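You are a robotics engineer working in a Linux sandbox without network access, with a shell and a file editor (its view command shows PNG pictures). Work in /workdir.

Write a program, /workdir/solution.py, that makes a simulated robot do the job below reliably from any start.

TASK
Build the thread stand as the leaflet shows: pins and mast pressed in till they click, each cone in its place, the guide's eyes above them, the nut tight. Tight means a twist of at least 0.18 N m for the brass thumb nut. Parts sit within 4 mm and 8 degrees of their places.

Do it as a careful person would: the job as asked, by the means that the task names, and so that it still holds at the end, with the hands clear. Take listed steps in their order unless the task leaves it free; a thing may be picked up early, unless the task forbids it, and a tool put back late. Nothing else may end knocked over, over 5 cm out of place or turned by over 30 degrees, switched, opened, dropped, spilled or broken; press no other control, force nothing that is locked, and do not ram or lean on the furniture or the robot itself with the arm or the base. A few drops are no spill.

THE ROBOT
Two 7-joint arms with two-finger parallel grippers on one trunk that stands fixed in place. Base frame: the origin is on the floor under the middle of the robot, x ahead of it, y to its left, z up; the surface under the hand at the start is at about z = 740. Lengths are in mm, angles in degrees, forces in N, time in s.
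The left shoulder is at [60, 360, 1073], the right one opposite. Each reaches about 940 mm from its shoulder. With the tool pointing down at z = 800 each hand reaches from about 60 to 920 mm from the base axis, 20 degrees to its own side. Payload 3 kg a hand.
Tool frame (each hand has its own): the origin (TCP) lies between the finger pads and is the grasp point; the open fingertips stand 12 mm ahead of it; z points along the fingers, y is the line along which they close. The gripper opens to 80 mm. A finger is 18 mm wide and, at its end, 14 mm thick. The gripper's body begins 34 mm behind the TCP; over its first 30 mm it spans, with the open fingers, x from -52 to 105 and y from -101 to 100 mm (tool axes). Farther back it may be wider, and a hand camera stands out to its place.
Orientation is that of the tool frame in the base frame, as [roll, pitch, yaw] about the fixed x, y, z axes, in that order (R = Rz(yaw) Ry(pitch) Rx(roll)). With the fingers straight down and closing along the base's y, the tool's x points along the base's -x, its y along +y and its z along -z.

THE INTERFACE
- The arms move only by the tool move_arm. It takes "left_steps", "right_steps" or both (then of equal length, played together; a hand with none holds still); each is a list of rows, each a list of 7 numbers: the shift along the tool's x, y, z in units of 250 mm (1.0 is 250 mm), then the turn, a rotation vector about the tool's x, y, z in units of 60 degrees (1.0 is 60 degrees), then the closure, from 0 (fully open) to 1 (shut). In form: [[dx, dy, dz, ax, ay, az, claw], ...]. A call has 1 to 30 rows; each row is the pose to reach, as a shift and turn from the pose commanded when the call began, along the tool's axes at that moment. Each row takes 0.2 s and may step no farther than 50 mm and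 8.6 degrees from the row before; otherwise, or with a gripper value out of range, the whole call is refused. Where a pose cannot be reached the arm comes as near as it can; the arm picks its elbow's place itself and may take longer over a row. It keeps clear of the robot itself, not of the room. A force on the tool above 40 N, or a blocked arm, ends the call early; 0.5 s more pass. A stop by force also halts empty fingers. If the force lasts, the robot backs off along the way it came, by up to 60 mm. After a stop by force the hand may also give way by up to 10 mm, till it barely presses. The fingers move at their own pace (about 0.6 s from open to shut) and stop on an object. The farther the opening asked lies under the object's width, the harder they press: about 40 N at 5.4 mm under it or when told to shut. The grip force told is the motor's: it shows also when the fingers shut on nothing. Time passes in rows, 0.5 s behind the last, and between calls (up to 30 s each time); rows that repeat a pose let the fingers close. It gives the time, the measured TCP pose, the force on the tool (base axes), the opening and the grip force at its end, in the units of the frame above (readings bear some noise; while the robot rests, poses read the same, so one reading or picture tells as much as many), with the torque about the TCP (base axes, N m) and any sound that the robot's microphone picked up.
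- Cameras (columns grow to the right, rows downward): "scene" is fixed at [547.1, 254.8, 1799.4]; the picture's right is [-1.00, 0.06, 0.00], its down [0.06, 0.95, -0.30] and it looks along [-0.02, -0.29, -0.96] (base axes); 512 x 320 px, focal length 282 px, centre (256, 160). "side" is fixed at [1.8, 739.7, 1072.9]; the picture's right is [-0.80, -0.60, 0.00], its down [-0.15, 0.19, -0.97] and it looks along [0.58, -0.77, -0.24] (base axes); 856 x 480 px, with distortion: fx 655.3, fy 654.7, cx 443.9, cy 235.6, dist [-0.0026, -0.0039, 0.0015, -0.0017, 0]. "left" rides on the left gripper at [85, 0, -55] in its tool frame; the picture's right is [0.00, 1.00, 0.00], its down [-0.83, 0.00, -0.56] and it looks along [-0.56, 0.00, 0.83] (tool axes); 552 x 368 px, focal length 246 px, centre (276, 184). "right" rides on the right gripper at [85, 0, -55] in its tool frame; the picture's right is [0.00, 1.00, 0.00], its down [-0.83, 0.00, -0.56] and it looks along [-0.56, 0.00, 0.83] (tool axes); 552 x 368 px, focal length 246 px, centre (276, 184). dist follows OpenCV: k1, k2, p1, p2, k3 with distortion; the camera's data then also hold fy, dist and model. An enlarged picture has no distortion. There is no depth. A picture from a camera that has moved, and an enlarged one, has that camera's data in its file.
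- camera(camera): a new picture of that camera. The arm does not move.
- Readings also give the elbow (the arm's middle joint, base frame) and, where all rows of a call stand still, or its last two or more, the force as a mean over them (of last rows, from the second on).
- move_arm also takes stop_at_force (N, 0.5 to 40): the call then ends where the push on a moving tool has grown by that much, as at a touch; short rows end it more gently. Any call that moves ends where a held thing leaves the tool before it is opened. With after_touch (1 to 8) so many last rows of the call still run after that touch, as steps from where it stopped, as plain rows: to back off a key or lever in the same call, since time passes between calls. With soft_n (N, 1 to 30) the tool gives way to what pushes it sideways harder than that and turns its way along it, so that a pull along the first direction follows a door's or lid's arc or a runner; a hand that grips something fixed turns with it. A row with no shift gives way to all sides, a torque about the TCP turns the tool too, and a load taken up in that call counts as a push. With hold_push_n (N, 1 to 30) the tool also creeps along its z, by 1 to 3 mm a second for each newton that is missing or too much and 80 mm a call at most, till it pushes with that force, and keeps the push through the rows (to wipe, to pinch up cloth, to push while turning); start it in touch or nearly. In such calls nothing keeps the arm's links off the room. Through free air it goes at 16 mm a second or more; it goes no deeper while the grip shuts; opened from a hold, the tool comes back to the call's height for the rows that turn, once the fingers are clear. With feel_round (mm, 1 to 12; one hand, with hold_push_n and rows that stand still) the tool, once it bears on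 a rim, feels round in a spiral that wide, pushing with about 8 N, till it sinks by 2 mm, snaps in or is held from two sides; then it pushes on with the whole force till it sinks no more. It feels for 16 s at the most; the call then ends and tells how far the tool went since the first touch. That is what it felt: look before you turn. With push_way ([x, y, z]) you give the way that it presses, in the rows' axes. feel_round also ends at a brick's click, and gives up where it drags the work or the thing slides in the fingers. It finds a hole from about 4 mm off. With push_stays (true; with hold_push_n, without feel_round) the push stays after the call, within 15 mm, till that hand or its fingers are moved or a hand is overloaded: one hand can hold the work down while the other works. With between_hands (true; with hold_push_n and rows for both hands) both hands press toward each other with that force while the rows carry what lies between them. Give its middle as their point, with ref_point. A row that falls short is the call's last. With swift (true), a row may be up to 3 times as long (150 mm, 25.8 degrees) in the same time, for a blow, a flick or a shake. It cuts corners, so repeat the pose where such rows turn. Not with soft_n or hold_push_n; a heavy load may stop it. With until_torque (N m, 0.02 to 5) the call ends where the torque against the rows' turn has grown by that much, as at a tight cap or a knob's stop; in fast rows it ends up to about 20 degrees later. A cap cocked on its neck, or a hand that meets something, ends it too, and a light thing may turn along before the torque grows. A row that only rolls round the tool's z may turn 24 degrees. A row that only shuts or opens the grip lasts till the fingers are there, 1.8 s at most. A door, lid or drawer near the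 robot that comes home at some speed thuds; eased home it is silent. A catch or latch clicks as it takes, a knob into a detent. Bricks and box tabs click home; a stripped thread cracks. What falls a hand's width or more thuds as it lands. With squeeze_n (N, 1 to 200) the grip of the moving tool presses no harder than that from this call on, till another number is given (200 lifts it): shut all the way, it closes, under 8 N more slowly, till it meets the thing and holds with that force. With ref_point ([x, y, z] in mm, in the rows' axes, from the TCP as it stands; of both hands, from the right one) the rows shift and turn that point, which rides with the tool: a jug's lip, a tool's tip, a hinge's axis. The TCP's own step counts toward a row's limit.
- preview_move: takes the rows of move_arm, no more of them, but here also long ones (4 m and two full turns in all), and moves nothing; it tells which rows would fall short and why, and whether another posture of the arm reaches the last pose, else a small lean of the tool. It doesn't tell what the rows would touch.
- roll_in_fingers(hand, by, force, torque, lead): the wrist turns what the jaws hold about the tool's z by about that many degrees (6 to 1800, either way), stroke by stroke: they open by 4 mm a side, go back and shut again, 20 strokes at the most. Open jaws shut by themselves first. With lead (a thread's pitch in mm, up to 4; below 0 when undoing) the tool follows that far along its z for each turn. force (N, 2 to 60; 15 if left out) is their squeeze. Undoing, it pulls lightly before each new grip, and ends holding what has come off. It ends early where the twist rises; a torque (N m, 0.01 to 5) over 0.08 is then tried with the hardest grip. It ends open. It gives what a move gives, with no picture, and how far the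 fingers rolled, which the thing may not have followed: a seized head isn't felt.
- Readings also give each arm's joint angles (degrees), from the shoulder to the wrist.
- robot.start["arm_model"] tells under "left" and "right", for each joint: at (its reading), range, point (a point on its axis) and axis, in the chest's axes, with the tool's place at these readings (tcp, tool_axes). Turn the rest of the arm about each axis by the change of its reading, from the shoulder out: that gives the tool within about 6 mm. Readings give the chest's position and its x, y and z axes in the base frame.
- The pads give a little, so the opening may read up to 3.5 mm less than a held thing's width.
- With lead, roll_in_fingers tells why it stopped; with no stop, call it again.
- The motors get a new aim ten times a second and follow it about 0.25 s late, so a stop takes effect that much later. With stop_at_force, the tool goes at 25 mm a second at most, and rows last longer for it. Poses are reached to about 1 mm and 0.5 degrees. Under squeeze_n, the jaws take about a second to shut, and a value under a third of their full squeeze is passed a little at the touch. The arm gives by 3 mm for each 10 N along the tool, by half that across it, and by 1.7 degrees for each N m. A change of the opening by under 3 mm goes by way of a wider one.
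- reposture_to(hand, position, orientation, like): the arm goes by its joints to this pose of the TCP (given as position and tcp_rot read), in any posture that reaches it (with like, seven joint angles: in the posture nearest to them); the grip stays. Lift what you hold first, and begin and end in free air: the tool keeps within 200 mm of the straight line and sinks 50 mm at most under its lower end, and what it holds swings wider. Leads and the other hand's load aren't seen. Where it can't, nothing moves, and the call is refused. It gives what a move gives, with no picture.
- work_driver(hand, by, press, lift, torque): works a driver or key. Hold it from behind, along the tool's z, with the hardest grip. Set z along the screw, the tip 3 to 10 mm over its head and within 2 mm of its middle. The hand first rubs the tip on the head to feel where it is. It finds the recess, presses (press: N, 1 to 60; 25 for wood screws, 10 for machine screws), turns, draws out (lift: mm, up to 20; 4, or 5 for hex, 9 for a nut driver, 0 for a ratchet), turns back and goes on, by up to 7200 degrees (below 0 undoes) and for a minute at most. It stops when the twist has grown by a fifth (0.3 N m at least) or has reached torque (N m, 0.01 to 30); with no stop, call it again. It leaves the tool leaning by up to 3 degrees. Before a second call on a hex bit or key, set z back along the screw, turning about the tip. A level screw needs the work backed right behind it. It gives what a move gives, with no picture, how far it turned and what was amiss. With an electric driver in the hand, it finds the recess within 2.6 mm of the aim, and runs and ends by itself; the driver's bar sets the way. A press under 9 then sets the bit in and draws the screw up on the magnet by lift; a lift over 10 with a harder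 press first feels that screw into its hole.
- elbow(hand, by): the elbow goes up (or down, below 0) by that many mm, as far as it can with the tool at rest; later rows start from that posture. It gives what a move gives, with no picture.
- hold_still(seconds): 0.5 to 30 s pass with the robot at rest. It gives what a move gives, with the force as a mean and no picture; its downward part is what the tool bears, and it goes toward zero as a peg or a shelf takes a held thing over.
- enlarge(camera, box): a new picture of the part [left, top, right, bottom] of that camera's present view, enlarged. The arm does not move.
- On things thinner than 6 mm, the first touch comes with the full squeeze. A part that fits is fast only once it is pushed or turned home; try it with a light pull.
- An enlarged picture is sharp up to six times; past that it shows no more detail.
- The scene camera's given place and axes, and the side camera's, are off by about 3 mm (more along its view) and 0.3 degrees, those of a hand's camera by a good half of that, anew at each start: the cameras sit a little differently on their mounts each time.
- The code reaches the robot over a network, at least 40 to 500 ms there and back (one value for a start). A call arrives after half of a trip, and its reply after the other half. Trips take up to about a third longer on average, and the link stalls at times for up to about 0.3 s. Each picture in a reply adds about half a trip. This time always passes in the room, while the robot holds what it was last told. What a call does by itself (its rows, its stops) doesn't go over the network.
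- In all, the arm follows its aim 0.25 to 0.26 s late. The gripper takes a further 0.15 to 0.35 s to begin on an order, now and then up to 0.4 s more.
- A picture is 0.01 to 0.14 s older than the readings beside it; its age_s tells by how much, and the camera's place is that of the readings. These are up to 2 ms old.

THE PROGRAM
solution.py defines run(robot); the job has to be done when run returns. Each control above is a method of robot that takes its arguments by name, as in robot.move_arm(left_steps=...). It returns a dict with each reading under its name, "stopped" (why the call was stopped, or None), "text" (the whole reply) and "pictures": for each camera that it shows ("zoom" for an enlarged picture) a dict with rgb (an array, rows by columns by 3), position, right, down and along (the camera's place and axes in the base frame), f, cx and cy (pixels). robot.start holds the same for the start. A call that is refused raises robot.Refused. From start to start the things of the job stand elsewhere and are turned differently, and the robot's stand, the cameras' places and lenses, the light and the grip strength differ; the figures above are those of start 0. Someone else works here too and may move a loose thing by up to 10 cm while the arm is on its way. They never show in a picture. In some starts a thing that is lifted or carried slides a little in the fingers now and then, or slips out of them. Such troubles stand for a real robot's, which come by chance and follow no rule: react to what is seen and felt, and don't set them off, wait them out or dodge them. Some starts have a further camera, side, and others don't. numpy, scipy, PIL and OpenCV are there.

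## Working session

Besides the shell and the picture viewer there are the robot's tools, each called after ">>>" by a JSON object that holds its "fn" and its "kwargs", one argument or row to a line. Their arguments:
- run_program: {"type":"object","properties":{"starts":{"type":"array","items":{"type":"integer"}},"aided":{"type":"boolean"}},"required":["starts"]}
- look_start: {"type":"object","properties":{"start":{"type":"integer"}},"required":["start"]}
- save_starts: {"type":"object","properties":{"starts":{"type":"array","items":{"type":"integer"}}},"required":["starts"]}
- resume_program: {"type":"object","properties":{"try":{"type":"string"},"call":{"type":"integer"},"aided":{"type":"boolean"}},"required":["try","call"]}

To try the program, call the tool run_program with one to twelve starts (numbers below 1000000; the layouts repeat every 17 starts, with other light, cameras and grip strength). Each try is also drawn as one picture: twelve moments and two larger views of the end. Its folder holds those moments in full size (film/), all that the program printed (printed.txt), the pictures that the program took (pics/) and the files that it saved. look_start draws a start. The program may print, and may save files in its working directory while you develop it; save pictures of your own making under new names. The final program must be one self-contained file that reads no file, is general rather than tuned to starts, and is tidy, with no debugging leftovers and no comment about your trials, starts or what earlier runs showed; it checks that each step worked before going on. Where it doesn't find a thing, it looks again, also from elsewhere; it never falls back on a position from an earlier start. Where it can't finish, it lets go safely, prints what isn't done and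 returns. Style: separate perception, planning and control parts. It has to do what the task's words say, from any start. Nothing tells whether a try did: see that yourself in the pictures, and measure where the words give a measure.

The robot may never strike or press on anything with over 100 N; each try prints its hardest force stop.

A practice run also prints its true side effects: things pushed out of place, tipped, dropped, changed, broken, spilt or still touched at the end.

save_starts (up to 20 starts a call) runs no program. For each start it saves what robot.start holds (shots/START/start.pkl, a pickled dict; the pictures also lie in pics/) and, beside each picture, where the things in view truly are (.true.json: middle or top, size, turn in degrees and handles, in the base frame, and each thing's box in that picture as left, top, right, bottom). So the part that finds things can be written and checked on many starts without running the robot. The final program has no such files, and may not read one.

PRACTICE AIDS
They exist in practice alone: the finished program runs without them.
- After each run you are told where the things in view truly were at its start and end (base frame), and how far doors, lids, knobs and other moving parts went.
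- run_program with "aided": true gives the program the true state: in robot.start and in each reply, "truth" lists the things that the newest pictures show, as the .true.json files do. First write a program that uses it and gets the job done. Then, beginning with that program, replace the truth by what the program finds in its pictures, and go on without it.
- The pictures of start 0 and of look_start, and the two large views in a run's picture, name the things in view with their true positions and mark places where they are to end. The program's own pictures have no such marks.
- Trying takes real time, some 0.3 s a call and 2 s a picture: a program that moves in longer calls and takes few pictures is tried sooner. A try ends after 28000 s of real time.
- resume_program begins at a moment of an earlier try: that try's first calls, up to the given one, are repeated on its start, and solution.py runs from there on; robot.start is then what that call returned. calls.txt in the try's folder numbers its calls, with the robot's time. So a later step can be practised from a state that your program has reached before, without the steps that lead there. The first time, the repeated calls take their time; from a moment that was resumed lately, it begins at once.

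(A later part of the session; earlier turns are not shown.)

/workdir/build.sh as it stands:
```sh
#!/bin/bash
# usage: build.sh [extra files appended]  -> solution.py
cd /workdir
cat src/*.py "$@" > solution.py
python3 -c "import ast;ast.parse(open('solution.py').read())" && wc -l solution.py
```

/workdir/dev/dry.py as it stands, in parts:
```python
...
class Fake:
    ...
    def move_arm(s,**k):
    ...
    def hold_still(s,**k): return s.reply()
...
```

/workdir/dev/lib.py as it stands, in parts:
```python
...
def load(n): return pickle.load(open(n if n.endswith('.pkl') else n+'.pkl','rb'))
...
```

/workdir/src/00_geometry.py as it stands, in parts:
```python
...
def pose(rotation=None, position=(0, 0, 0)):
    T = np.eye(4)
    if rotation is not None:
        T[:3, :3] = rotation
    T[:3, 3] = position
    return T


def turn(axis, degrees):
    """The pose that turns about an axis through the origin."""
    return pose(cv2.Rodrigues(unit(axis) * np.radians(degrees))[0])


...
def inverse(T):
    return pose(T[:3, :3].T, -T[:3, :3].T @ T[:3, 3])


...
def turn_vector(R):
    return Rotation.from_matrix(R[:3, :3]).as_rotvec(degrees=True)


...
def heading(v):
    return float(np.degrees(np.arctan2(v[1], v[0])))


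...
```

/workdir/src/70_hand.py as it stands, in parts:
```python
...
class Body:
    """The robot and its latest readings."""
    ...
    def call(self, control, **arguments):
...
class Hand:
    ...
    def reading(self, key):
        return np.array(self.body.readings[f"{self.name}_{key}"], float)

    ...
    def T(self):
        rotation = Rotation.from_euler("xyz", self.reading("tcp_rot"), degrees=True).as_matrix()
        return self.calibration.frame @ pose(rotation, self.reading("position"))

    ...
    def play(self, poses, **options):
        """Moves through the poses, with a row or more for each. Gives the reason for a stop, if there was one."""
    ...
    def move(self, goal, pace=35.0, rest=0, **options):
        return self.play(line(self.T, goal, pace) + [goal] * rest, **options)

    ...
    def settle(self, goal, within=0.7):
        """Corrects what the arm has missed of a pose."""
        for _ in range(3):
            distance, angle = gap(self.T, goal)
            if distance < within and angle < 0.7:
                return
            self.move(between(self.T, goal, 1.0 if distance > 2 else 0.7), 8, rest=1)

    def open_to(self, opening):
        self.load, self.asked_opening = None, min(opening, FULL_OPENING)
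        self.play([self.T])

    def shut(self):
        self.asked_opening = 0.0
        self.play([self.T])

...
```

```bash
cd /workdir; cut -c1-150 runs/023_start35/log.txt
```

```text
[{'name': 'brass thumb nut', 'centre': [564.0, 74.0, 1044.0], 'size': [28.0, 28.0, 14.0], 'yaw': -151.0, 'tilt': 0, 'foot_top_z': [1037.0, 1051.0]}]
open yaw -112.1 Mz -0.01 F [0.  0.6 0.2] op 42.3 g 0.1 nut [-151. 1044.]  
shut yaw -112.0 Mz 0.04 F [ 0.5 -0.1 -0.5] op 27.1 g 20.9 nut [-151. 1044.]  
s+1.0 yaw -112.8 Mz 0.17 F [ 0.   0.1 -0.2] op 27.2 g 20.9 nut [-151. 1044.]  
s+2.0 yaw -114.0 Mz 0.15 F [1.2 0.1 0.5] op 27.2 g 20.6 nut [-151. 1044.]  
s+3.0 yaw -114.8 Mz 0.12 F [-0.7  0.2 -1. ] op 27.2 g 21.2 nut [-152. 1044.]  
s+4.0 yaw -116.2 Mz 0.14 F [-0.1 -0.6 -0.5] op 27.2 g 20.9 nut [-152. 1044.]  
s+5.0 yaw -117.0 Mz 0.11 F [ 0.2  0.8 -0.2] op 27.2 g 20.7 nut [-152. 1044.]  
s+6.0 yaw -117.8 Mz 0.11 F [ 0.2 -0.7  1. ] op 27.3 g 21.1 nut [-152. 1044.]  
s+7.0 yaw -119.1 Mz 0.16 F [-0.5  0.8  0.6] op 27.3 g 20.6 nut [-153. 1044.]  
s+8.0 yaw -120.0 Mz 0.09 F [0.  0.2 0.4] op 27.3 g 21.2 nut [-153. 1044.]  
s+9.0 yaw -120.9 Mz 0.12 F [ 0.1 -0.7  0.4] op 27.3 g 21.2 nut [-153. 1044.]  
s+10.0 yaw -122.2 Mz 0.1 F [-0.1 -0.1  0.4] op 27.3 g 20.7 nut [-153. 1044.]  
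s+11.0 yaw -123.1 Mz 0.07 F [-0.4 -1.8 -0.4] op 27.3 g 20.8 nut [-153. 1044.]  
s+12.0 yaw -123.9 Mz 0.11 F [ 0.2  0.4 -0.1] op 27.3 g 21.2 nut [-153. 1044.]  
s+13.0 yaw -124.8 Mz 0.11 F [2.4 0.1 0.2] op 27.3 g 20.7 nut [-153. 1044.]  
s+14.0 yaw -126.1 Mz 0.12 F [0.8 0.2 0.3] op 27.3 g 20.5 nut [-154. 1044.]  
s+15.0 yaw -127.0 Mz 0.1 F [ 1.8 -0.4 -0.2] op 27.3 g 21.0 nut [-154. 1044.]  
s+16.0 yaw -127.9 Mz 0.1 F [ 0.8  0.1 -0.1] op 27.3 g 20.6 nut [-154. 1044.]  
s+17.0 yaw -129.4 Mz 0.09 F [-1.3 -0.4  0.4] op 27.2 g 20.8 nut [-154. 1044.]  
s+18.0 yaw -129.8 Mz 0.12 F [ 0.5 -1.8  0.2] op 27.2 g 20.7 nut [-154. 1044.]  
s+19.0 yaw -131.2 Mz 0.01 F [-0.2 -1.2 -0.4] op 27.0 g 21.2 nut [-154. 1044.]  
s+20.0 yaw -132.0 Mz -0.02 F [-0.5 -1.8 -0.4] op 27.0 g 21.4 nut [-154. 1044.]  
s+21.0 yaw -132.9 Mz 0.1 F [ 0.2 -0.7 -0.3] op 26.9 g 21.2 nut [-154. 1044.]  
s+22.0 yaw -133.9 Mz 0.01 F [-0.5  0.1  0.2] op 27.0 g 21.4 nut [-154. 1044.]  
s+23.0 yaw -135.3 Mz -0.01 F [ 0.6 -0.4 -0.8] op 26.7 g 20.9 nut [-154. 1044.]  
s+24.0 yaw -135.8 Mz 0.03 F [ 1.9  0.4 -0.8] op 26.6 g 20.7 nut [-154. 1044.]  
shut yaw -135.8 Mz -0.03 F [ 0.2 -0.2 -0.2] op 26.9 g 21.1 nut [-154. 1044.]  
s-1.0 yaw -135.1 Mz -0.13 F [ 2.9 -0.4  1.2] op 27.0 g 20.9 nut [-153. 1044.]  
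s-2.0 yaw -133.9 Mz -0.16 F [ 0.1 -1.1  0.8] op 27.0 g 21.0 nut [-152. 1044.]  
s-3.0 yaw -133.0 Mz -0.07 F [ 0.2 -0.5  0.7] op 27.0 g 21.4 nut [-151. 1044.]  
s-4.0 yaw -131.5 Mz -0.11 F [ 0.3 -1.1  0.8] op 27.0 g 20.6 nut [-150. 1044.]  
s-5.0 yaw -131.0 Mz -0.11 F [-1.6 -3.6 -0.2] op 27.0 g 20.5 nut [-149. 1044.]  
s-6.0 yaw -129.6 Mz -0.11 F [-0.5 -0.5  1. ] op 27.0 g 20.9 nut [-148. 1044.]  
s-7.0 yaw -128.8 Mz -0.04 F [ 0.5 -0.3  0.6] op 27.0 g 21.3 nut [-147. 1044.]  
s-8.0 yaw -127.9 Mz -0.08 F [ 0.2  0.4 -0.9] op 27.0 g 20.9 nut [-146. 1044.]  
s-9.0 yaw -126.5 Mz -0.07 F [ 0.   0.4 -0.5] op 27.0 g 21.1 nut [-145. 1044.]  
s-10.0 yaw -126.1 Mz -0.06 F [-1.2  0.  -0.6] op 27.0 g 20.7 nut [-144. 1044.]  
s-11.0 yaw -124.6 Mz -0.06 F [-0.6  0.8  0.1] op 27.0 g 21.6 nut [-143. 1044.]  
s-12.0 yaw -124.0 Mz -0.07 F [ 0.2 -0.2  0. ] op 27.0 g 20.5 nut [-142. 1044.]  
s-13.0 yaw -122.5 Mz -0.08 F [-0.6  1.7  0.3] op 27.0 g 20.6 nut [-141. 1044.]  
s-14.0 yaw -122.1 Mz -0.03 F [-1.2 -2.5  0.1] op 26.9 g 21.2 nut [-140. 1044.]  
s-15.0 yaw -120.5 Mz -0.04 F [ 0.7 -0.9  0.5] op 26.9 g 20.8 nut [-139. 1044.]  
s-16.0 yaw -120.1 Mz -0.03 F [1.3 0.1 0.5] op 26.9 g 21.1 nut [-138. 1044.]  
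s-17.0 yaw -118.6 Mz -0.01 F [ 1.2 -0.3 -0.2] op 26.9 g 21.4 nut [-137. 1044.]  
s-18.0 yaw -117.7 Mz -0.02 F [-0.1  0.3 -0.4] op 26.9 g 21.1 nut [-136. 1044.]  
s-19.0 yaw -117.0 Mz -0.03 F [ 0.1 -0.5 -0.1] op 26.9 g 21.0 nut [-135. 1044.]  
s-20.0 yaw -115.9 Mz -0.07 F [-0.2 -0.6  2.9] op 26.9 g 21.1 nut [-134. 1044.]  
s-21.0 yaw -114.5 Mz -0.06 F [ 0.6 -0.9  2.5] op 26.9 g 21.1 nut [-132. 1044.]  
s-22.0 yaw -114.0 Mz -0.04 F [-0.7 -0.7  2.6] op 26.9 g 20.5 nut [-132. 1044.]  
s-23.0 yaw -112.8 Mz -0.02 F [-0.2  0.5  3.1] op 26.9 g 21.1 nut [-131. 1044.]  
s-24.0 yaw -111.9 Mz 0.01 F [-0.2 -0.5  2.2] op 26.9 g 21.0 nut [-130. 1044.]  
s-25.0 yaw -110.6 Mz -0.06 F [-0.5  0.5  2.8] op 26.9 g 21.1 nut [-128. 1044.]  
s-26.0 yaw -109.7 Mz -0.03 F [0.4 0.5 3. ] op 26.9 g 21.2 nut [-127. 1044.]  
s-27.0 yaw -108.7 Mz -0.03 F [0.1 0.6 3.4] op 26.9 g 20.8 nut [-126. 1044.]  
s-28.0 yaw -108.1 Mz -0.04 F [-1.   0.5  3.6] op 26.9 g 21.0 nut [-126. 1044.]  
s-29.0 yaw -106.8 Mz -0.05 F [0.  1.2 3.1] op 26.9 g 20.7 nut [-124. 1044.]  
s-30.0 yaw -105.6 Mz -0.04 F [-0.2 -0.7  3.3] op 26.9 g 20.5 nut [-123. 1044.]  
open yaw -105.6 Mz -0.02 F [ 0.1 -0.8 -0.8] op 41.8 g 0.0 nut [-123. 1044.]  
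```

```bash
cd /workdir && cat > solution.py <<'E'
import numpy as np
def run(robot):
    row=[[0,0,0,0,0,0,1.0]]
    r=robot.move_arm(left_steps=row*2,right_steps=row*2)
    a=(r['left_finger_force'],r['right_finger_force'])
    r=robot.move_arm(left_steps=row*2,right_steps=row*2,squeeze_n=200)
    M=[robot.move_arm(left_steps=row*4,right_steps=row*4)['right_moment'][2] for _ in range(6)]
    N=[robot.hold_still(seconds=5)['right_moment'][2] for _ in range(4)]
    open('out.txt','w').write(str((a,r['left_finger_force'],r['right_finger_force'],M,N)))
E
```

```text
(no output)
```

>>> {"fn": "run_program", "kwargs": {
  "starts": [0,36,39,44],
  "aided": true
}}

```text
start 0: the program ran to its end; ended at 35 s after 12 calls; force stops 0; side effects: none; picture: runs/024_start0/film.png
truly, at the start (base frame, mm): thread stand base middle [573.0, -50.0, 771.0], turned -90.0 degrees; grey cone disc middle [386.0, 294.0, 753.0], turned -179.0 degrees; white cone insert middle [573.0, -229.0, 768.0], turned 165.0 degrees; red thread cone middle [362.0, -257.0, 800.0], turned -15.0 degrees; grey cone disc middle [578.0, 150.0, 753.0], turned 165.0 degrees; white cone insert middle [390.0, -473.0, 759.0], turned -90.0 degrees; yellow thread cone middle [760.0, 20.0, 788.0], turned -153.0 degrees; grey cone disc middle [497.0, 358.0, 744.0], turned 72.0 degrees; white cone insert middle [346.0, -358.0, 768.0], turned 33.0 degrees; blue thread cone middle [622.0, -364.0, 800.0], turned 178.0 degrees; thread guide middle [413.0, -115.0, 754.0], turned -90.0 degrees; steel spool pin middle [648.0, 260.0, 804.0], turned -90.0 degrees; steel spool pin middle [648.0, 220.0, 804.0], turned -90.0 degrees; steel spool pin middle [648.0, 180.0, 804.0], turned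 -90.0 degrees; square mast middle [378.0, 144.0, 769.0], turned 115.0 degrees; brass thumb nut middle [321.0, -122.0, 752.0], turned 124.0 degrees
truly, at the end (base frame, mm): thread stand base middle [573.0, -50.0, 771.0], turned -90.0 degrees; grey cone disc middle [386.0, 294.0, 753.0], turned -179.0 degrees; white cone insert middle [573.0, -229.0, 768.0], turned 165.0 degrees; red thread cone middle [362.0, -257.0, 800.0], turned -15.0 degrees; grey cone disc middle [578.0, 150.0, 753.0], turned 165.0 degrees; white cone insert middle [390.0, -473.0, 759.0], turned -90.0 degrees; yellow thread cone middle [760.0, 20.0, 788.0], turned -153.0 degrees; grey cone disc middle [497.0, 358.0, 744.0], turned 72.0 degrees; white cone insert middle [346.0, -358.0, 768.0], turned 33.0 degrees; blue thread cone middle [622.0, -364.0, 800.0], turned 178.0 degrees; thread guide middle [413.0, -115.0, 754.0], turned -90.0 degrees; steel spool pin middle [648.0, 260.0, 804.0], turned -90.0 degrees; steel spool pin middle [648.0, 220.0, 804.0], turned -90.0 degrees; steel spool pin middle [648.0, 180.0, 804.0], turned -90.0 degrees; square mast middle [378.0, 144.0, 769.0], turned 115.0 degrees; brass thumb nut middle [321.0, -122.0, 752.0], turned 124.0 degrees

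start 36: the program ran to its end; ended at 34 s after 12 calls; force stops 0; side effects: none; picture: runs/024_start36/film.png
truly, at the start (base frame, mm): thread stand base middle [593.0, -21.0, 771.0], turned 92.0 degrees; grey cone disc middle [497.0, 392.0, 744.0], turned -83.0 degrees; white cone insert middle [466.0, -33.0, 768.0], turned -154.0 degrees; red thread cone middle [366.0, -217.0, 800.0], turned -166.0 degrees; grey cone disc middle [509.0, 292.0, 753.0], turned 89.0 degrees; white cone insert middle [282.0, -226.0, 768.0], turned -80.0 degrees; yellow thread cone middle [728.0, -206.0, 763.0], turned 96.0 degrees; grey cone disc middle [412.0, 347.0, 753.0], turned 61.0 degrees; white cone insert middle [316.0, -390.0, 753.0], turned 161.0 degrees; blue thread cone middle [474.0, -442.0, 763.0], turned 169.0 degrees; thread guide middle [363.0, -65.0, 754.0], turned -90.0 degrees; steel spool pin middle [598.0, 310.0, 804.0], turned -90.0 degrees; steel spool pin middle [598.0, 270.0, 804.0], turned -90.0 degrees; steel spool pin middle [598.0, 230.0, 804.0], turned -90.0 degrees; square mast middle [328.0, 194.0, 769.0], turned 134.0 degrees; brass thumb nut middle [449.0, 70.0, 756.0], turned -49.0 degrees
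truly, at the end (base frame, mm): thread stand base middle [593.0, -21.0, 771.0], turned 92.0 degrees; grey cone disc middle [497.0, 392.0, 744.0], turned -83.0 degrees; white cone insert middle [466.0, -33.0, 768.0], turned -154.0 degrees; red thread cone middle [366.0, -217.0, 800.0], turned -166.0 degrees; grey cone disc middle [509.0, 292.0, 753.0], turned 89.0 degrees; white cone insert middle [282.0, -226.0, 768.0], turned -80.0 degrees; yellow thread cone middle [728.0, -206.0, 763.0], turned 96.0 degrees; grey cone disc middle [412.0, 347.0, 753.0], turned 61.0 degrees; white cone insert middle [316.0, -390.0, 753.0], turned 161.0 degrees; blue thread cone middle [474.0, -442.0, 763.0], turned 169.0 degrees; thread guide middle [363.0, -65.0, 754.0], turned -90.0 degrees; steel spool pin middle [598.0, 310.0, 804.0], turned -90.0 degrees; steel spool pin middle [598.0, 270.0, 804.0], turned -90.0 degrees; steel spool pin middle [598.0, 230.0, 804.0], turned -90.0 degrees; square mast middle [328.0, 194.0, 769.0], turned 134.0 degrees; brass thumb nut middle [449.0, 70.0, 756.0], turned -49.0 degrees

start 39: the program ran to its end; ended at 34 s after 12 calls; force stops 0; side effects: none; picture: runs/024_start39/film.png
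truly, at the start (base frame, mm): thread stand base middle [573.0, 0.0, 771.0], turned -90.0 degrees; grey cone disc middle [837.0, 245.0, 744.0], turned -132.0 degrees; white cone insert middle [623.0, -354.0, 768.0], turned 173.0 degrees; red thread cone middle [686.0, -116.0, 800.0], turned 72.0 degrees; grey cone disc middle [657.0, 392.0, 744.0], turned 9.0 degrees; white cone insert middle [472.0, 92.0, 768.0], turned -56.0 degrees; yellow thread cone middle [474.0, -243.0, 800.0], turned 78.0 degrees; grey cone disc middle [714.0, 157.0, 750.0], turned -74.0 degrees; white cone insert middle [565.0, -180.0, 768.0], turned 4.0 degrees; blue thread cone middle [793.0, -312.0, 763.0], turned 103.0 degrees; thread guide middle [380.0, -108.0, 754.0], turned 35.0 degrees; steel spool pin middle [648.0, 310.0, 804.0], turned -90.0 degrees; steel spool pin middle [648.0, 270.0, 804.0], turned -90.0 degrees; steel spool pin middle [648.0, 230.0, 804.0], turned -90.0 degrees; square mast middle [378.0, 194.0, 769.0], turned 119.0 degrees; brass thumb nut middle [508.0, -433.0, 747.0], turned 83.0 degrees
truly, at the end (base frame, mm): thread stand base middle [573.0, 0.0, 771.0], turned -90.0 degrees; grey cone disc middle [837.0, 245.0, 744.0], turned -132.0 degrees; white cone insert middle [623.0, -354.0, 768.0], turned 173.0 degrees; red thread cone middle [686.0, -116.0, 800.0], turned 72.0 degrees; grey cone disc middle [657.0, 392.0, 744.0], turned 9.0 degrees; white cone insert middle [472.0, 92.0, 768.0], turned -56.0 degrees; yellow thread cone middle [474.0, -243.0, 800.0], turned 78.0 degrees; grey cone disc middle [714.0, 157.0, 750.0], turned -74.0 degrees; white cone insert middle [565.0, -180.0, 768.0], turned 4.0 degrees; blue thread cone middle [793.0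, -312.0, 763.0], turned 103.0 degrees; thread guide middle [380.0, -108.0, 754.0], turned 35.0 degrees; steel spool pin middle [648.0, 310.0, 804.0], turned -90.0 degrees; steel spool pin middle [648.0, 270.0, 804.0], turned -90.0 degrees; steel spool pin middle [648.0, 230.0, 804.0], turned -90.0 degrees; square mast middle [378.0, 194.0, 769.0], turned 119.0 degrees; brass thumb nut middle [508.0, -433.0, 747.0], turned 83.0 degrees

start 44: the program ran to its end; ended at 33 s after 12 calls; force stops 0; side effects: none; picture: runs/024_start44/film.png
truly, at the start (base frame, mm): thread stand base middle [673.0, 100.0, 771.0], turned -90.0 degrees; grey cone disc middle [822.0, 387.0, 749.0], turned -51.0 degrees; white cone insert middle [544.0, -122.0, 768.0], turned -105.0 degrees; red thread cone middle [640.0, -108.0, 800.0], turned -100.0 degrees; grey cone disc middle [793.0, 44.0, 753.0], turned -136.0 degrees; white cone insert middle [817.0, -101.0, 763.0], turned 148.0 degrees; yellow thread cone middle [506.0, -285.0, 791.0], turned -71.0 degrees; grey cone disc middle [485.0, 462.0, 752.0], turned -158.0 degrees; white cone insert middle [834.0, -193.0, 759.0], turned -84.0 degrees; blue thread cone middle [733.0, -76.0, 800.0], turned 91.0 degrees; thread guide middle [514.0, 46.0, 754.0], turned 87.0 degrees; steel spool pin middle [748.0, 410.0, 804.0], turned -90.0 degrees; steel spool pin middle [748.0, 370.0, 804.0], turned -90.0 degrees; steel spool pin middle [748.0, 330.0, 804.0], turned -90.0 degrees; square mast middle [478.0, 294.0, 769.0], turned 120.0 degrees; brass thumb nut middle [422.0, -51.0, 752.0], turned -87.0 degrees
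truly, at the end (base frame, mm): thread stand base middle [673.0, 100.0, 771.0], turned -90.0 degrees; grey cone disc middle [822.0, 387.0, 749.0], turned -51.0 degrees; white cone insert middle [544.0, -122.0, 768.0], turned -105.0 degrees; red thread cone middle [640.0, -108.0, 800.0], turned -100.0 degrees; grey cone disc middle [793.0, 44.0, 753.0], turned -136.0 degrees; white cone insert middle [817.0, -101.0, 763.0], turned 148.0 degrees; yellow thread cone middle [506.0, -285.0, 791.0], turned -71.0 degrees; grey cone disc middle [485.0, 462.0, 752.0], turned -158.0 degrees; white cone insert middle [834.0, -193.0, 759.0], turned -84.0 degrees; blue thread cone middle [733.0, -76.0, 800.0], turned 91.0 degrees; thread guide middle [514.0, 46.0, 754.0], turned 87.0 degrees; steel spool pin middle [748.0, 410.0, 804.0], turned -90.0 degrees; steel spool pin middle [748.0, 370.0, 804.0], turned -90.0 degrees; steel spool pin middle [748.0, 330.0, 804.0], turned -90.0 degrees; square mast middle [478.0, 294.0, 769.0], turned 120.0 degrees; brass thumb nut middle [422.0, -51.0, 752.0], turned -87.0 degrees
```

```bash
cd /workdir && for d in runs/024_*; do echo $d $(cat $d/out.txt); done
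```

```text
runs/024_start0 ((26.0, 29.4), 26.1, 29.2, [-0.04, 0.02, 0.0, 0.02, 0.0, 0.0], [-0.03, 0.01, 0.0, 0.01])
runs/024_start36 ((20.7, 20.4), 20.3, 20.1, [-0.02, 0.03, 0.04, -0.01, -0.05, 0.0], [0.01, -0.01, 0.0, -0.01])
runs/024_start39 ((32.1, 31.7), 32.0, 31.5, [-0.01, -0.01, -0.04, 0.0, 0.03, 0.03], [-0.02, 0.01, -0.02, 0.01])
runs/024_start44 ((26.2, 25.7), 25.4, 25.5, [0.02, -0.04, 0.02, 0.03, -0.02, -0.01], [0.03, -0.01, 0.02, -0.01])
```

```bash
cd /workdir
cat > dev/x_nut0.py <<'E'

def L(*a):
    open('log.txt','a').write(' '.join(str(np.round(x,3) if isinstance(x,(np.ndarray,float,tuple)) else x) for x in a)+'\n')
def setup(robot,name='right'):
    global body,h
    body=Body(robot)
    if 'arm_model' not in robot.start:
        import pickle
        robot.start['arm_model']=pickle.load(open('/workdir/shots/18/start.pkl','rb'))['arm_model']
    h=Hand(body,name); h.asked_opening=42
def yaw(n):
    t=[o for o in body.readings.get('truth') or [] if n in o['name']]
    return t[0]['yaw'] if t else None
def rec(tag): L(tag,'t',body.readings['time'],'yaw',round(heading(h.T[:3,0]),1),'Mz',h.reading('moment')[2],'F',h.reading('force'),'op',h.opening,'g',h.reading('finger_force'),'nut',yaw('nut'),'mast',yaw('mast'),body.sounds,(body.readings['stopped'] or '')[:60]); body.sounds=''
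def twist(by,rate,until=None,**o):
    T0=h.T; n=int(np.ceil(abs(by)/rate))
    if until: o['until_torque']=until
    claw=1-h.asked_opening/80
    rows=[[0,0,0,0,0,by*(k+1)/n/60,claw] for k in range(n)]
    body.call('move_arm',**{h.name+'_steps':rows},**o)
    rec(f'twist {by} rate {rate} until {until}: turned {turn_vector(inverse(T0)@h.T)[2]:.1f}')
    return body.readings['stopped']
E
cat > dev/x_nut.py <<'E'
def run(robot):
    setup(robot); h.play([h.T]*2); rec('open')
    T0=h.T
    for u in (0.02,0.04):
        twist(10,1,u); twist(-10,1,u)
    h.settle(T0)
    for u in (0.08,0.11,0.14,0.16,0.18,0.20):
        h.shut(); s=twist(6,0.5,u); h.open_to(36); h.settle(T0)
    for u in (0.08,0.10,0.12,0.14,0.16,0.18,0.20):
        h.shut(); s=twist(-4,0.3,u); h.open_to(36); rec('  opened')
        if not s: break
E
./build.sh dev/x_nut0.py dev/x_nut.py
```

```text
2445 solution.py
```

>>> {"fn": "resume_program", "kwargs": {
  "try": "runs/022_start35",
  "call": 433,
  "aided": true
}}

```text
start 35: the program ran to its end; ended at 1140 s after 29 calls; force stops 0; side effects: none; picture: runs/025_start35/film.png
truly, at the start (base frame, mm): thread stand base middle [606.0, 78.0, 771.0], turned 95.0 degrees; grey cone disc middle [658.0, 436.0, 749.0], turned -3.0 degrees; white cone insert middle [559.0, -113.0, 768.0], turned -80.0 degrees; red thread cone middle [617.0, -399.0, 763.0], turned -159.0 degrees; grey cone disc middle [533.0, 268.0, 753.0], turned 29.0 degrees; white cone insert middle [455.0, -340.0, 753.0], turned -165.0 degrees; yellow thread cone middle [578.0, -189.0, 800.0], turned 138.0 degrees; grey cone disc middle [421.0, 477.0, 744.0], turned 144.0 degrees; white cone insert middle [757.0, -205.0, 759.0], turned 32.0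 degrees; blue thread cone middle [374.0, -309.0, 800.0], turned -120.0 degrees; thread guide middle [384.0, -36.0, 754.0], turned -118.0 degrees; steel spool pin middle [648.0, 360.0, 804.0], turned -90.0 degrees; steel spool pin middle [648.0, 320.0, 804.0], turned -90.0 degrees; steel spool pin middle [648.0, 280.0, 804.0], turned -90.0 degrees; square mast middle [378.0, 244.0, 769.0], turned 127.0 degrees; brass thumb nut middle [539.0, -317.0, 752.0], turned 152.0 degrees
truly, at the end (base frame, mm): thread stand base middle [606.0, 78.0, 771.0], turned 95.0 degrees; grey cone disc middle [621.0, 160.0, 783.0], turned 96.0 degrees; red thread cone middle [635.0, 1.0, 838.0], turned -69.0 degrees; grey cone disc middle [636.0, 0.0, 783.0], turned 109.0 degrees; yellow thread cone middle [628.0, 79.0, 838.0], turned 173.0 degrees; grey cone disc middle [628.0, 80.0, 783.0], turned -130.0 degrees; blue thread cone middle [619.0, 161.0, 838.0], turned 36.0 degrees; thread guide middle [594.0, 77.0, 1032.0], turned 95.0 degrees; square mast middle [564.0, 74.0, 908.0], turned 96.0 degrees; brass thumb nut middle [564.0, 74.0, 1044.0], turned -151.0 degrees; green project board middle [513.0, 50.0, 744.0], turned -90.0 degrees; thread stand leaflet middle [854.0, 156.0, 873.0], turned -87.0 degrees; pin holder middle [647.0, 320.0, 764.0], turned -90.0 degrees; mast rest middle [378.0, 250.0, 756.0], turned -90.0 degrees
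```

```bash
cd /workdir; cut -c1-190 runs/025_start35/log.txt
```

```text
open t 1097.1 yaw -112.1 Mz -0.01 F [0.  0.6 0.2] op 42.3 g 0.1 nut -151.0 mast 96.0  
twist 10 rate 1 until 0.02: turned 9.8 t 1099.7 yaw -121.9 Mz -0.02 F [ 0.   0.3 -0.2] op 42.3 g 0.1 nut -151.0 mast 96.0  
twist -10 rate 1 until 0.02: turned -10.2 t 1102.3 yaw -111.7 Mz 0.02 F [ 2.   0.3 -0.1] op 42.3 g 0.1 nut -151.0 mast 96.0  
twist 10 rate 1 until 0.04: turned 10.1 t 1104.9 yaw -121.8 Mz 0.01 F [-0.5  0.8  0.7] op 42.3 g 0.0 nut -151.0 mast 96.0  
twist -10 rate 1 until 0.04: turned -9.7 t 1107.5 yaw -112.1 Mz 0.0 F [-0.6 -0.5 -0.2] op 42.3 g 0.0 nut -151.0 mast 96.0  
twist 6 rate 0.5 until 0.08: turned 0.0 t 1110.3 yaw -112.1 Mz 0.0 F [ 0.5 -0.3  0.8] op 27.2 g 21.5 nut -151.0 mast 96.0  stopped in row 3 (right hand): the torque grew by the amount
twist 6 rate 0.5 until 0.11: turned 0.1 t 1113.5 yaw -112.2 Mz -0.01 F [ 0.  -0.1  0.1] op 27.0 g 21.1 nut -151.0 mast 96.0  stopped in row 2 (right hand): the torque grew by the amount
twist 6 rate 0.5 until 0.14: turned 0.1 t 1116.9 yaw -112.3 Mz -0.02 F [-0.4  1.5 -0.1] op 27.1 g 21.1 nut -151.0 mast 96.0  stopped in row 2 (right hand): the torque grew by the amount
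twist 6 rate 0.5 until 0.16: turned 0.1 t 1120.3 yaw -112.4 Mz 0.04 F [-0.3  0.1  1.1] op 27.3 g 20.9 nut -151.0 mast 96.0  stopped in row 3 (right hand): the torque grew by the amount
twist 6 rate 0.5 until 0.18: turned 0.2 t 1123.8 yaw -112.5 Mz -0.03 F [-0.9  0.4 -0.4] op 27.0 g 21.0 nut -151.0 mast 96.0  stopped in row 3 (right hand): the torque grew by the amount
twist 6 rate 0.5 until 0.2: turned 0.2 t 1127.3 yaw -112.7 Mz -0.03 F [ 0.  -0.1  0.4] op 27.2 g 21.2 nut -151.0 mast 96.0  stopped in row 3 (right hand): the torque grew by the amount
twist -4 rate 0.3 until 0.08: turned -0.4 t 1131.0 yaw -112.3 Mz -0.05 F [-0.2  0.4 -0.1] op 27.0 g 20.0 nut -151.0 mast 96.0  stopped in row 3 (right hand): the torque grew by the amount
  opened t 1132.2 yaw -112.3 Mz 0.0 F [-0.7  0.1 -0.4] op 36.0 g 0.1 nut -151.0 mast 96.0  
twist -4 rate 0.3 until 0.1: turned -3.7 t 1138.4 yaw -108.6 Mz -0.02 F [-0.2 -0.4  0.5] op 26.7 g 21.1 nut -151.0 mast 96.0  
  opened t 1139.6 yaw -108.6 Mz 0.0 F [-0.1  0.3  0.3] op 36.1 g 0.0 nut -151.0 mast 96.0  
```

```bash
cd /workdir && cat > dev/x_nut.py <<'E'
def phase(T0,rel):
    want=yaw('nut')+rel; d=(want-heading(h.T[:3,0])+15)%30-15
    T=h.T.copy(); T=turn(Z,d)@pose(T[:3,:3],[0,0,0]); T[:3,3]=T0[:3,3]
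    h.move(T,rest=1); h.settle(T)
def run(robot):
    setup(robot); h.play([h.T]*2); rec('open')
    T0=h.T
    for u in (0.10,0.12,0.14,0.16,0.18,0.20,0.22):
        phase(T0,15); h.shut(); s=twist(-4,0.3,u); h.open_to(36)
        if not s: break
    phase(T0,15); h.shut(); twist(-35,2); h.open_to(36)
    for u in (0.04,0.06,0.08,0.10,0.12,0.14,0.16,0.18,0.2,0.22,0.24,0.26):
        phase(T0,15); h.shut(); s=twist(15 if u>.05 else 30,0.5 if u>.05 else 1,u); h.open_to(36); rec('   open')
E
./build.sh dev/x_nut0.py dev/x_nut.py
```

```text
2447 solution.py
```

>>> {"fn": "resume_program", "kwargs": {
  "try": "runs/022_start35",
  "call": 433,
  "aided": true
}}

```text
start 35: the program ran to its end; ended at 1215 s after 81 calls; force stops 0; side effects: none; picture: runs/026_start35/film.png
truly, at the start (base frame, mm): thread stand base middle [606.0, 78.0, 771.0], turned 95.0 degrees; grey cone disc middle [658.0, 436.0, 749.0], turned -3.0 degrees; white cone insert middle [559.0, -113.0, 768.0], turned -80.0 degrees; red thread cone middle [617.0, -399.0, 763.0], turned -159.0 degrees; grey cone disc middle [533.0, 268.0, 753.0], turned 29.0 degrees; white cone insert middle [455.0, -340.0, 753.0], turned -165.0 degrees; yellow thread cone middle [578.0, -189.0, 800.0], turned 138.0 degrees; grey cone disc middle [421.0, 477.0, 744.0], turned 144.0 degrees; white cone insert middle [757.0, -205.0, 759.0], turned 32.0 degrees; blue thread cone middle [374.0, -309.0, 800.0], turned -120.0 degrees; thread guide middle [384.0, -36.0, 754.0], turned -118.0 degrees; steel spool pin middle [648.0, 360.0, 804.0], turned -90.0 degrees; steel spool pin middle [648.0, 320.0, 804.0], turned -90.0 degrees; steel spool pin middle [648.0, 280.0, 804.0], turned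 -90.0 degrees; square mast middle [378.0, 244.0, 769.0], turned 127.0 degrees; brass thumb nut middle [539.0, -317.0, 752.0], turned 152.0 degrees
truly, at the end (base frame, mm): thread stand base middle [606.0, 78.0, 771.0], turned 95.0 degrees; grey cone disc middle [621.0, 160.0, 783.0], turned 96.0 degrees; red thread cone middle [635.0, 1.0, 838.0], turned -70.0 degrees; grey cone disc middle [636.0, 0.0, 783.0], turned 109.0 degrees; yellow thread cone middle [628.0, 79.0, 838.0], turned 173.0 degrees; grey cone disc middle [628.0, 80.0, 783.0], turned -130.0 degrees; blue thread cone middle [619.0, 161.0, 838.0], turned 36.0 degrees; thread guide middle [594.0, 77.0, 1032.0], turned 95.0 degrees; square mast middle [564.0, 74.0, 908.0], turned 96.0 degrees; brass thumb nut middle [564.0, 74.0, 1044.0], turned -149.0 degrees; green project board middle [513.0, 50.0, 744.0], turned -90.0 degrees; thread stand leaflet middle [854.0, 156.0, 873.0], turned -87.0 degrees; pin holder middle [647.0, 320.0, 764.0], turned -90.0 degrees; mast rest middle [378.0, 250.0, 756.0], turned -90.0 degrees
```

```bash
cd /workdir; cut -c1-150 runs/026_start35/log.txt
```

```text
open t 1097.1 yaw -112.1 Mz -0.01 F [0.  0.6 0.2] op 42.3 g 0.1 nut -151.0 mast 96.0  
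twist -4 rate 0.3 until 0.1: turned -0.1 t 1100.9 yaw -105.7 Mz 0.0 F [-0.2  0.1 -0.5] op 26.8 g 20.8 nut -151.0 mast 96.0  stopped in row 3 (right ha
twist -4 rate 0.3 until 0.12: turned -0.2 t 1105.3 yaw -106.0 Mz 0.01 F [ 0.   0.4 -0.1] op 26.8 g 20.9 nut -150.0 mast 96.0  stopped in row 2 (right 
twist -4 rate 0.3 until 0.14: turned -0.1 t 1109.9 yaw -104.9 Mz -0.03 F [-0.9  0.7  0.5] op 26.7 g 21.7 nut -150.0 mast 96.0  stopped in row 3 (right
twist -4 rate 0.3 until 0.16: turned -0.2 t 1114.6 yaw -104.7 Mz -0.01 F [0.4 0.7 0.2] op 26.5 g 20.7 nut -150.0 mast 96.0  stopped in row 4 (right ha
twist -4 rate 0.3 until 0.18: turned -0.1 t 1119.0 yaw -105.1 Mz 0.0 F [-0.1 -1.   0.6] op 26.8 g 20.7 nut -150.0 mast 96.0  stopped in row 2 (right h
twist -4 rate 0.3 until 0.2: turned -0.3 t 1123.9 yaw -104.8 Mz 0.02 F [0.6 1.1 0. ] op 26.6 g 20.7 nut -150.0 mast 96.0  stopped in row 3 (right hand
twist -4 rate 0.3 until 0.22: turned -1.0 t 1129.5 yaw -103.8 Mz -0.05 F [ 0.6 -0.5  0.1] op 26.7 g 20.7 nut -149.0 mast 96.0  stopped in row 5 (right
twist -35 rate 2 until None: turned -34.8 t 1137.1 yaw -69.0 Mz 0.0 F [-1.6  0.6  1. ] op 26.5 g 21.2 nut -114.0 mast 96.0  
twist 30 rate 1 until 0.04: turned 4.0 t 1142.5 yaw -72.9 Mz -0.04 F [ 1.5 -0.5  1.2] op 26.7 g 21.3 nut -118.0 mast 96.0  stopped in row 5 (right han
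   open t 1143.7 yaw -72.9 Mz -0.01 F [-0.5  1.4 -0.1] op 35.7 g 0.0 nut -118.0 mast 96.0  
twist 15 rate 0.5 until 0.06: turned 7.0 t 1152.1 yaw -79.9 Mz -0.02 F [ 0.3 -0.1  1.2] op 26.6 g 20.8 nut -125.0 mast 96.0  stopped in row 16 (right 
   open t 1153.6 yaw -79.9 Mz 0.04 F [ 0.2 -0.3  0.5] op 35.6 g 0.0 nut -125.0 mast 96.0  
twist 15 rate 0.5 until 0.08: turned 5.1 t 1160.0 yaw -85.0 Mz -0.08 F [ 0.7 -0.1  0.3] op 26.6 g 20.7 nut -130.0 mast 96.0  stopped in row 12 (right 
   open t 1161.6 yaw -85.0 Mz 0.02 F [-0.4  0.  -0.1] op 35.7 g 0.0 nut -130.0 mast 96.0  
twist 15 rate 0.5 until 0.1: turned 4.2 t 1167.5 yaw -89.2 Mz -0.02 F [0.6 0.1 0.4] op 26.5 g 21.1 nut -135.0 mast 96.0  stopped in row 10 (right hand
   open t 1168.9 yaw -89.2 Mz 0.01 F [ 0.7 -0.1  0.3] op 35.7 g 0.1 nut -135.0 mast 96.0  
twist 15 rate 0.5 until 0.12: turned 3.6 t 1174.6 yaw -93.2 Mz -0.05 F [0.3 0.3 1. ] op 26.8 g 20.7 nut -138.0 mast 96.0  stopped in row 9 (right hand
   open t 1175.8 yaw -93.2 Mz -0.03 F [0.6 0.6 1.3] op 35.8 g 0.0 nut -138.0 mast 96.0  
twist 15 rate 0.5 until 0.14: turned 1.1 t 1179.3 yaw -93.8 Mz 0.1 F [-0.2  0.   0.4] op 26.8 g 21.2 nut -139.0 mast 96.0  stopped in row 3 (right han
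   open t 1180.5 yaw -93.8 Mz 0.02 F [ 0.1 -0.3  0.5] op 35.7 g 0.1 nut -139.0 mast 96.0  
twist 15 rate 0.5 until 0.16: turned 2.1 t 1185.2 yaw -95.9 Mz -0.04 F [-0.1 -0.4 -0.9] op 27.1 g 21.0 nut -141.0 mast 96.0  stopped in row 6 (right h
   open t 1186.5 yaw -95.8 Mz 0.02 F [-0.2 -0.1  0.7] op 35.8 g 0.0 nut -141.0 mast 96.0  
twist 15 rate 0.5 until 0.18: turned 1.5 t 1191.2 yaw -97.4 Mz 0.01 F [ 0.   0.5 -0.4] op 27.1 g 21.1 nut -143.0 mast 96.0  stopped in row 5 (right ha
   open t 1192.4 yaw -97.4 Mz -0.01 F [-0.9 -0.1  0.1] op 36.0 g 0.1 nut -143.0 mast 96.0  
twist 15 rate 0.5 until 0.2: turned 2.6 t 1197.3 yaw -100.5 Mz 0.04 F [-0.2 -0.8 -0.5] op 26.9 g 21.0 nut -145.0 mast 96.0  stopped in row 7 (right ha
   open t 1198.5 yaw -100.5 Mz -0.01 F [ 0.1  0.3 -0.5] op 35.9 g 0.1 nut -145.0 mast 96.0  
twist 15 rate 0.5 until 0.22: turned 1.4 t 1202.5 yaw -101.4 Mz -0.05 F [ 0.9  0.  -0.4] op 26.9 g 20.8 nut -147.0 mast 96.0  stopped in row 4 (right 
   open t 1203.7 yaw -101.4 Mz 0.02 F [-0.1  1.  -0.7] op 35.8 g 0.0 nut -147.0 mast 96.0  
twist 15 rate 0.5 until 0.24: turned 1.6 t 1208.0 yaw -103.5 Mz 0.01 F [-0.1 -0.9 -1. ] op 26.9 g 20.7 nut -148.0 mast 96.0  stopped in row 5 (right h
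   open t 1209.2 yaw -103.5 Mz 0.01 F [-0.2 -0.1 -0.9] op 35.9 g 0.0 nut -148.0 mast 96.0  
twist 15 rate 0.5 until 0.26: turned 1.4 t 1213.5 yaw -104.4 Mz 0.03 F [-0.4  0.1  0.2] op 26.8 g 20.6 nut -149.0 mast 96.0  stopped in row 4 (right h
   open t 1214.8 yaw -104.4 Mz 0.03 F [0.3 0.1 0.1] op 35.5 g 0.0 nut -149.0 mast 96.0  
```

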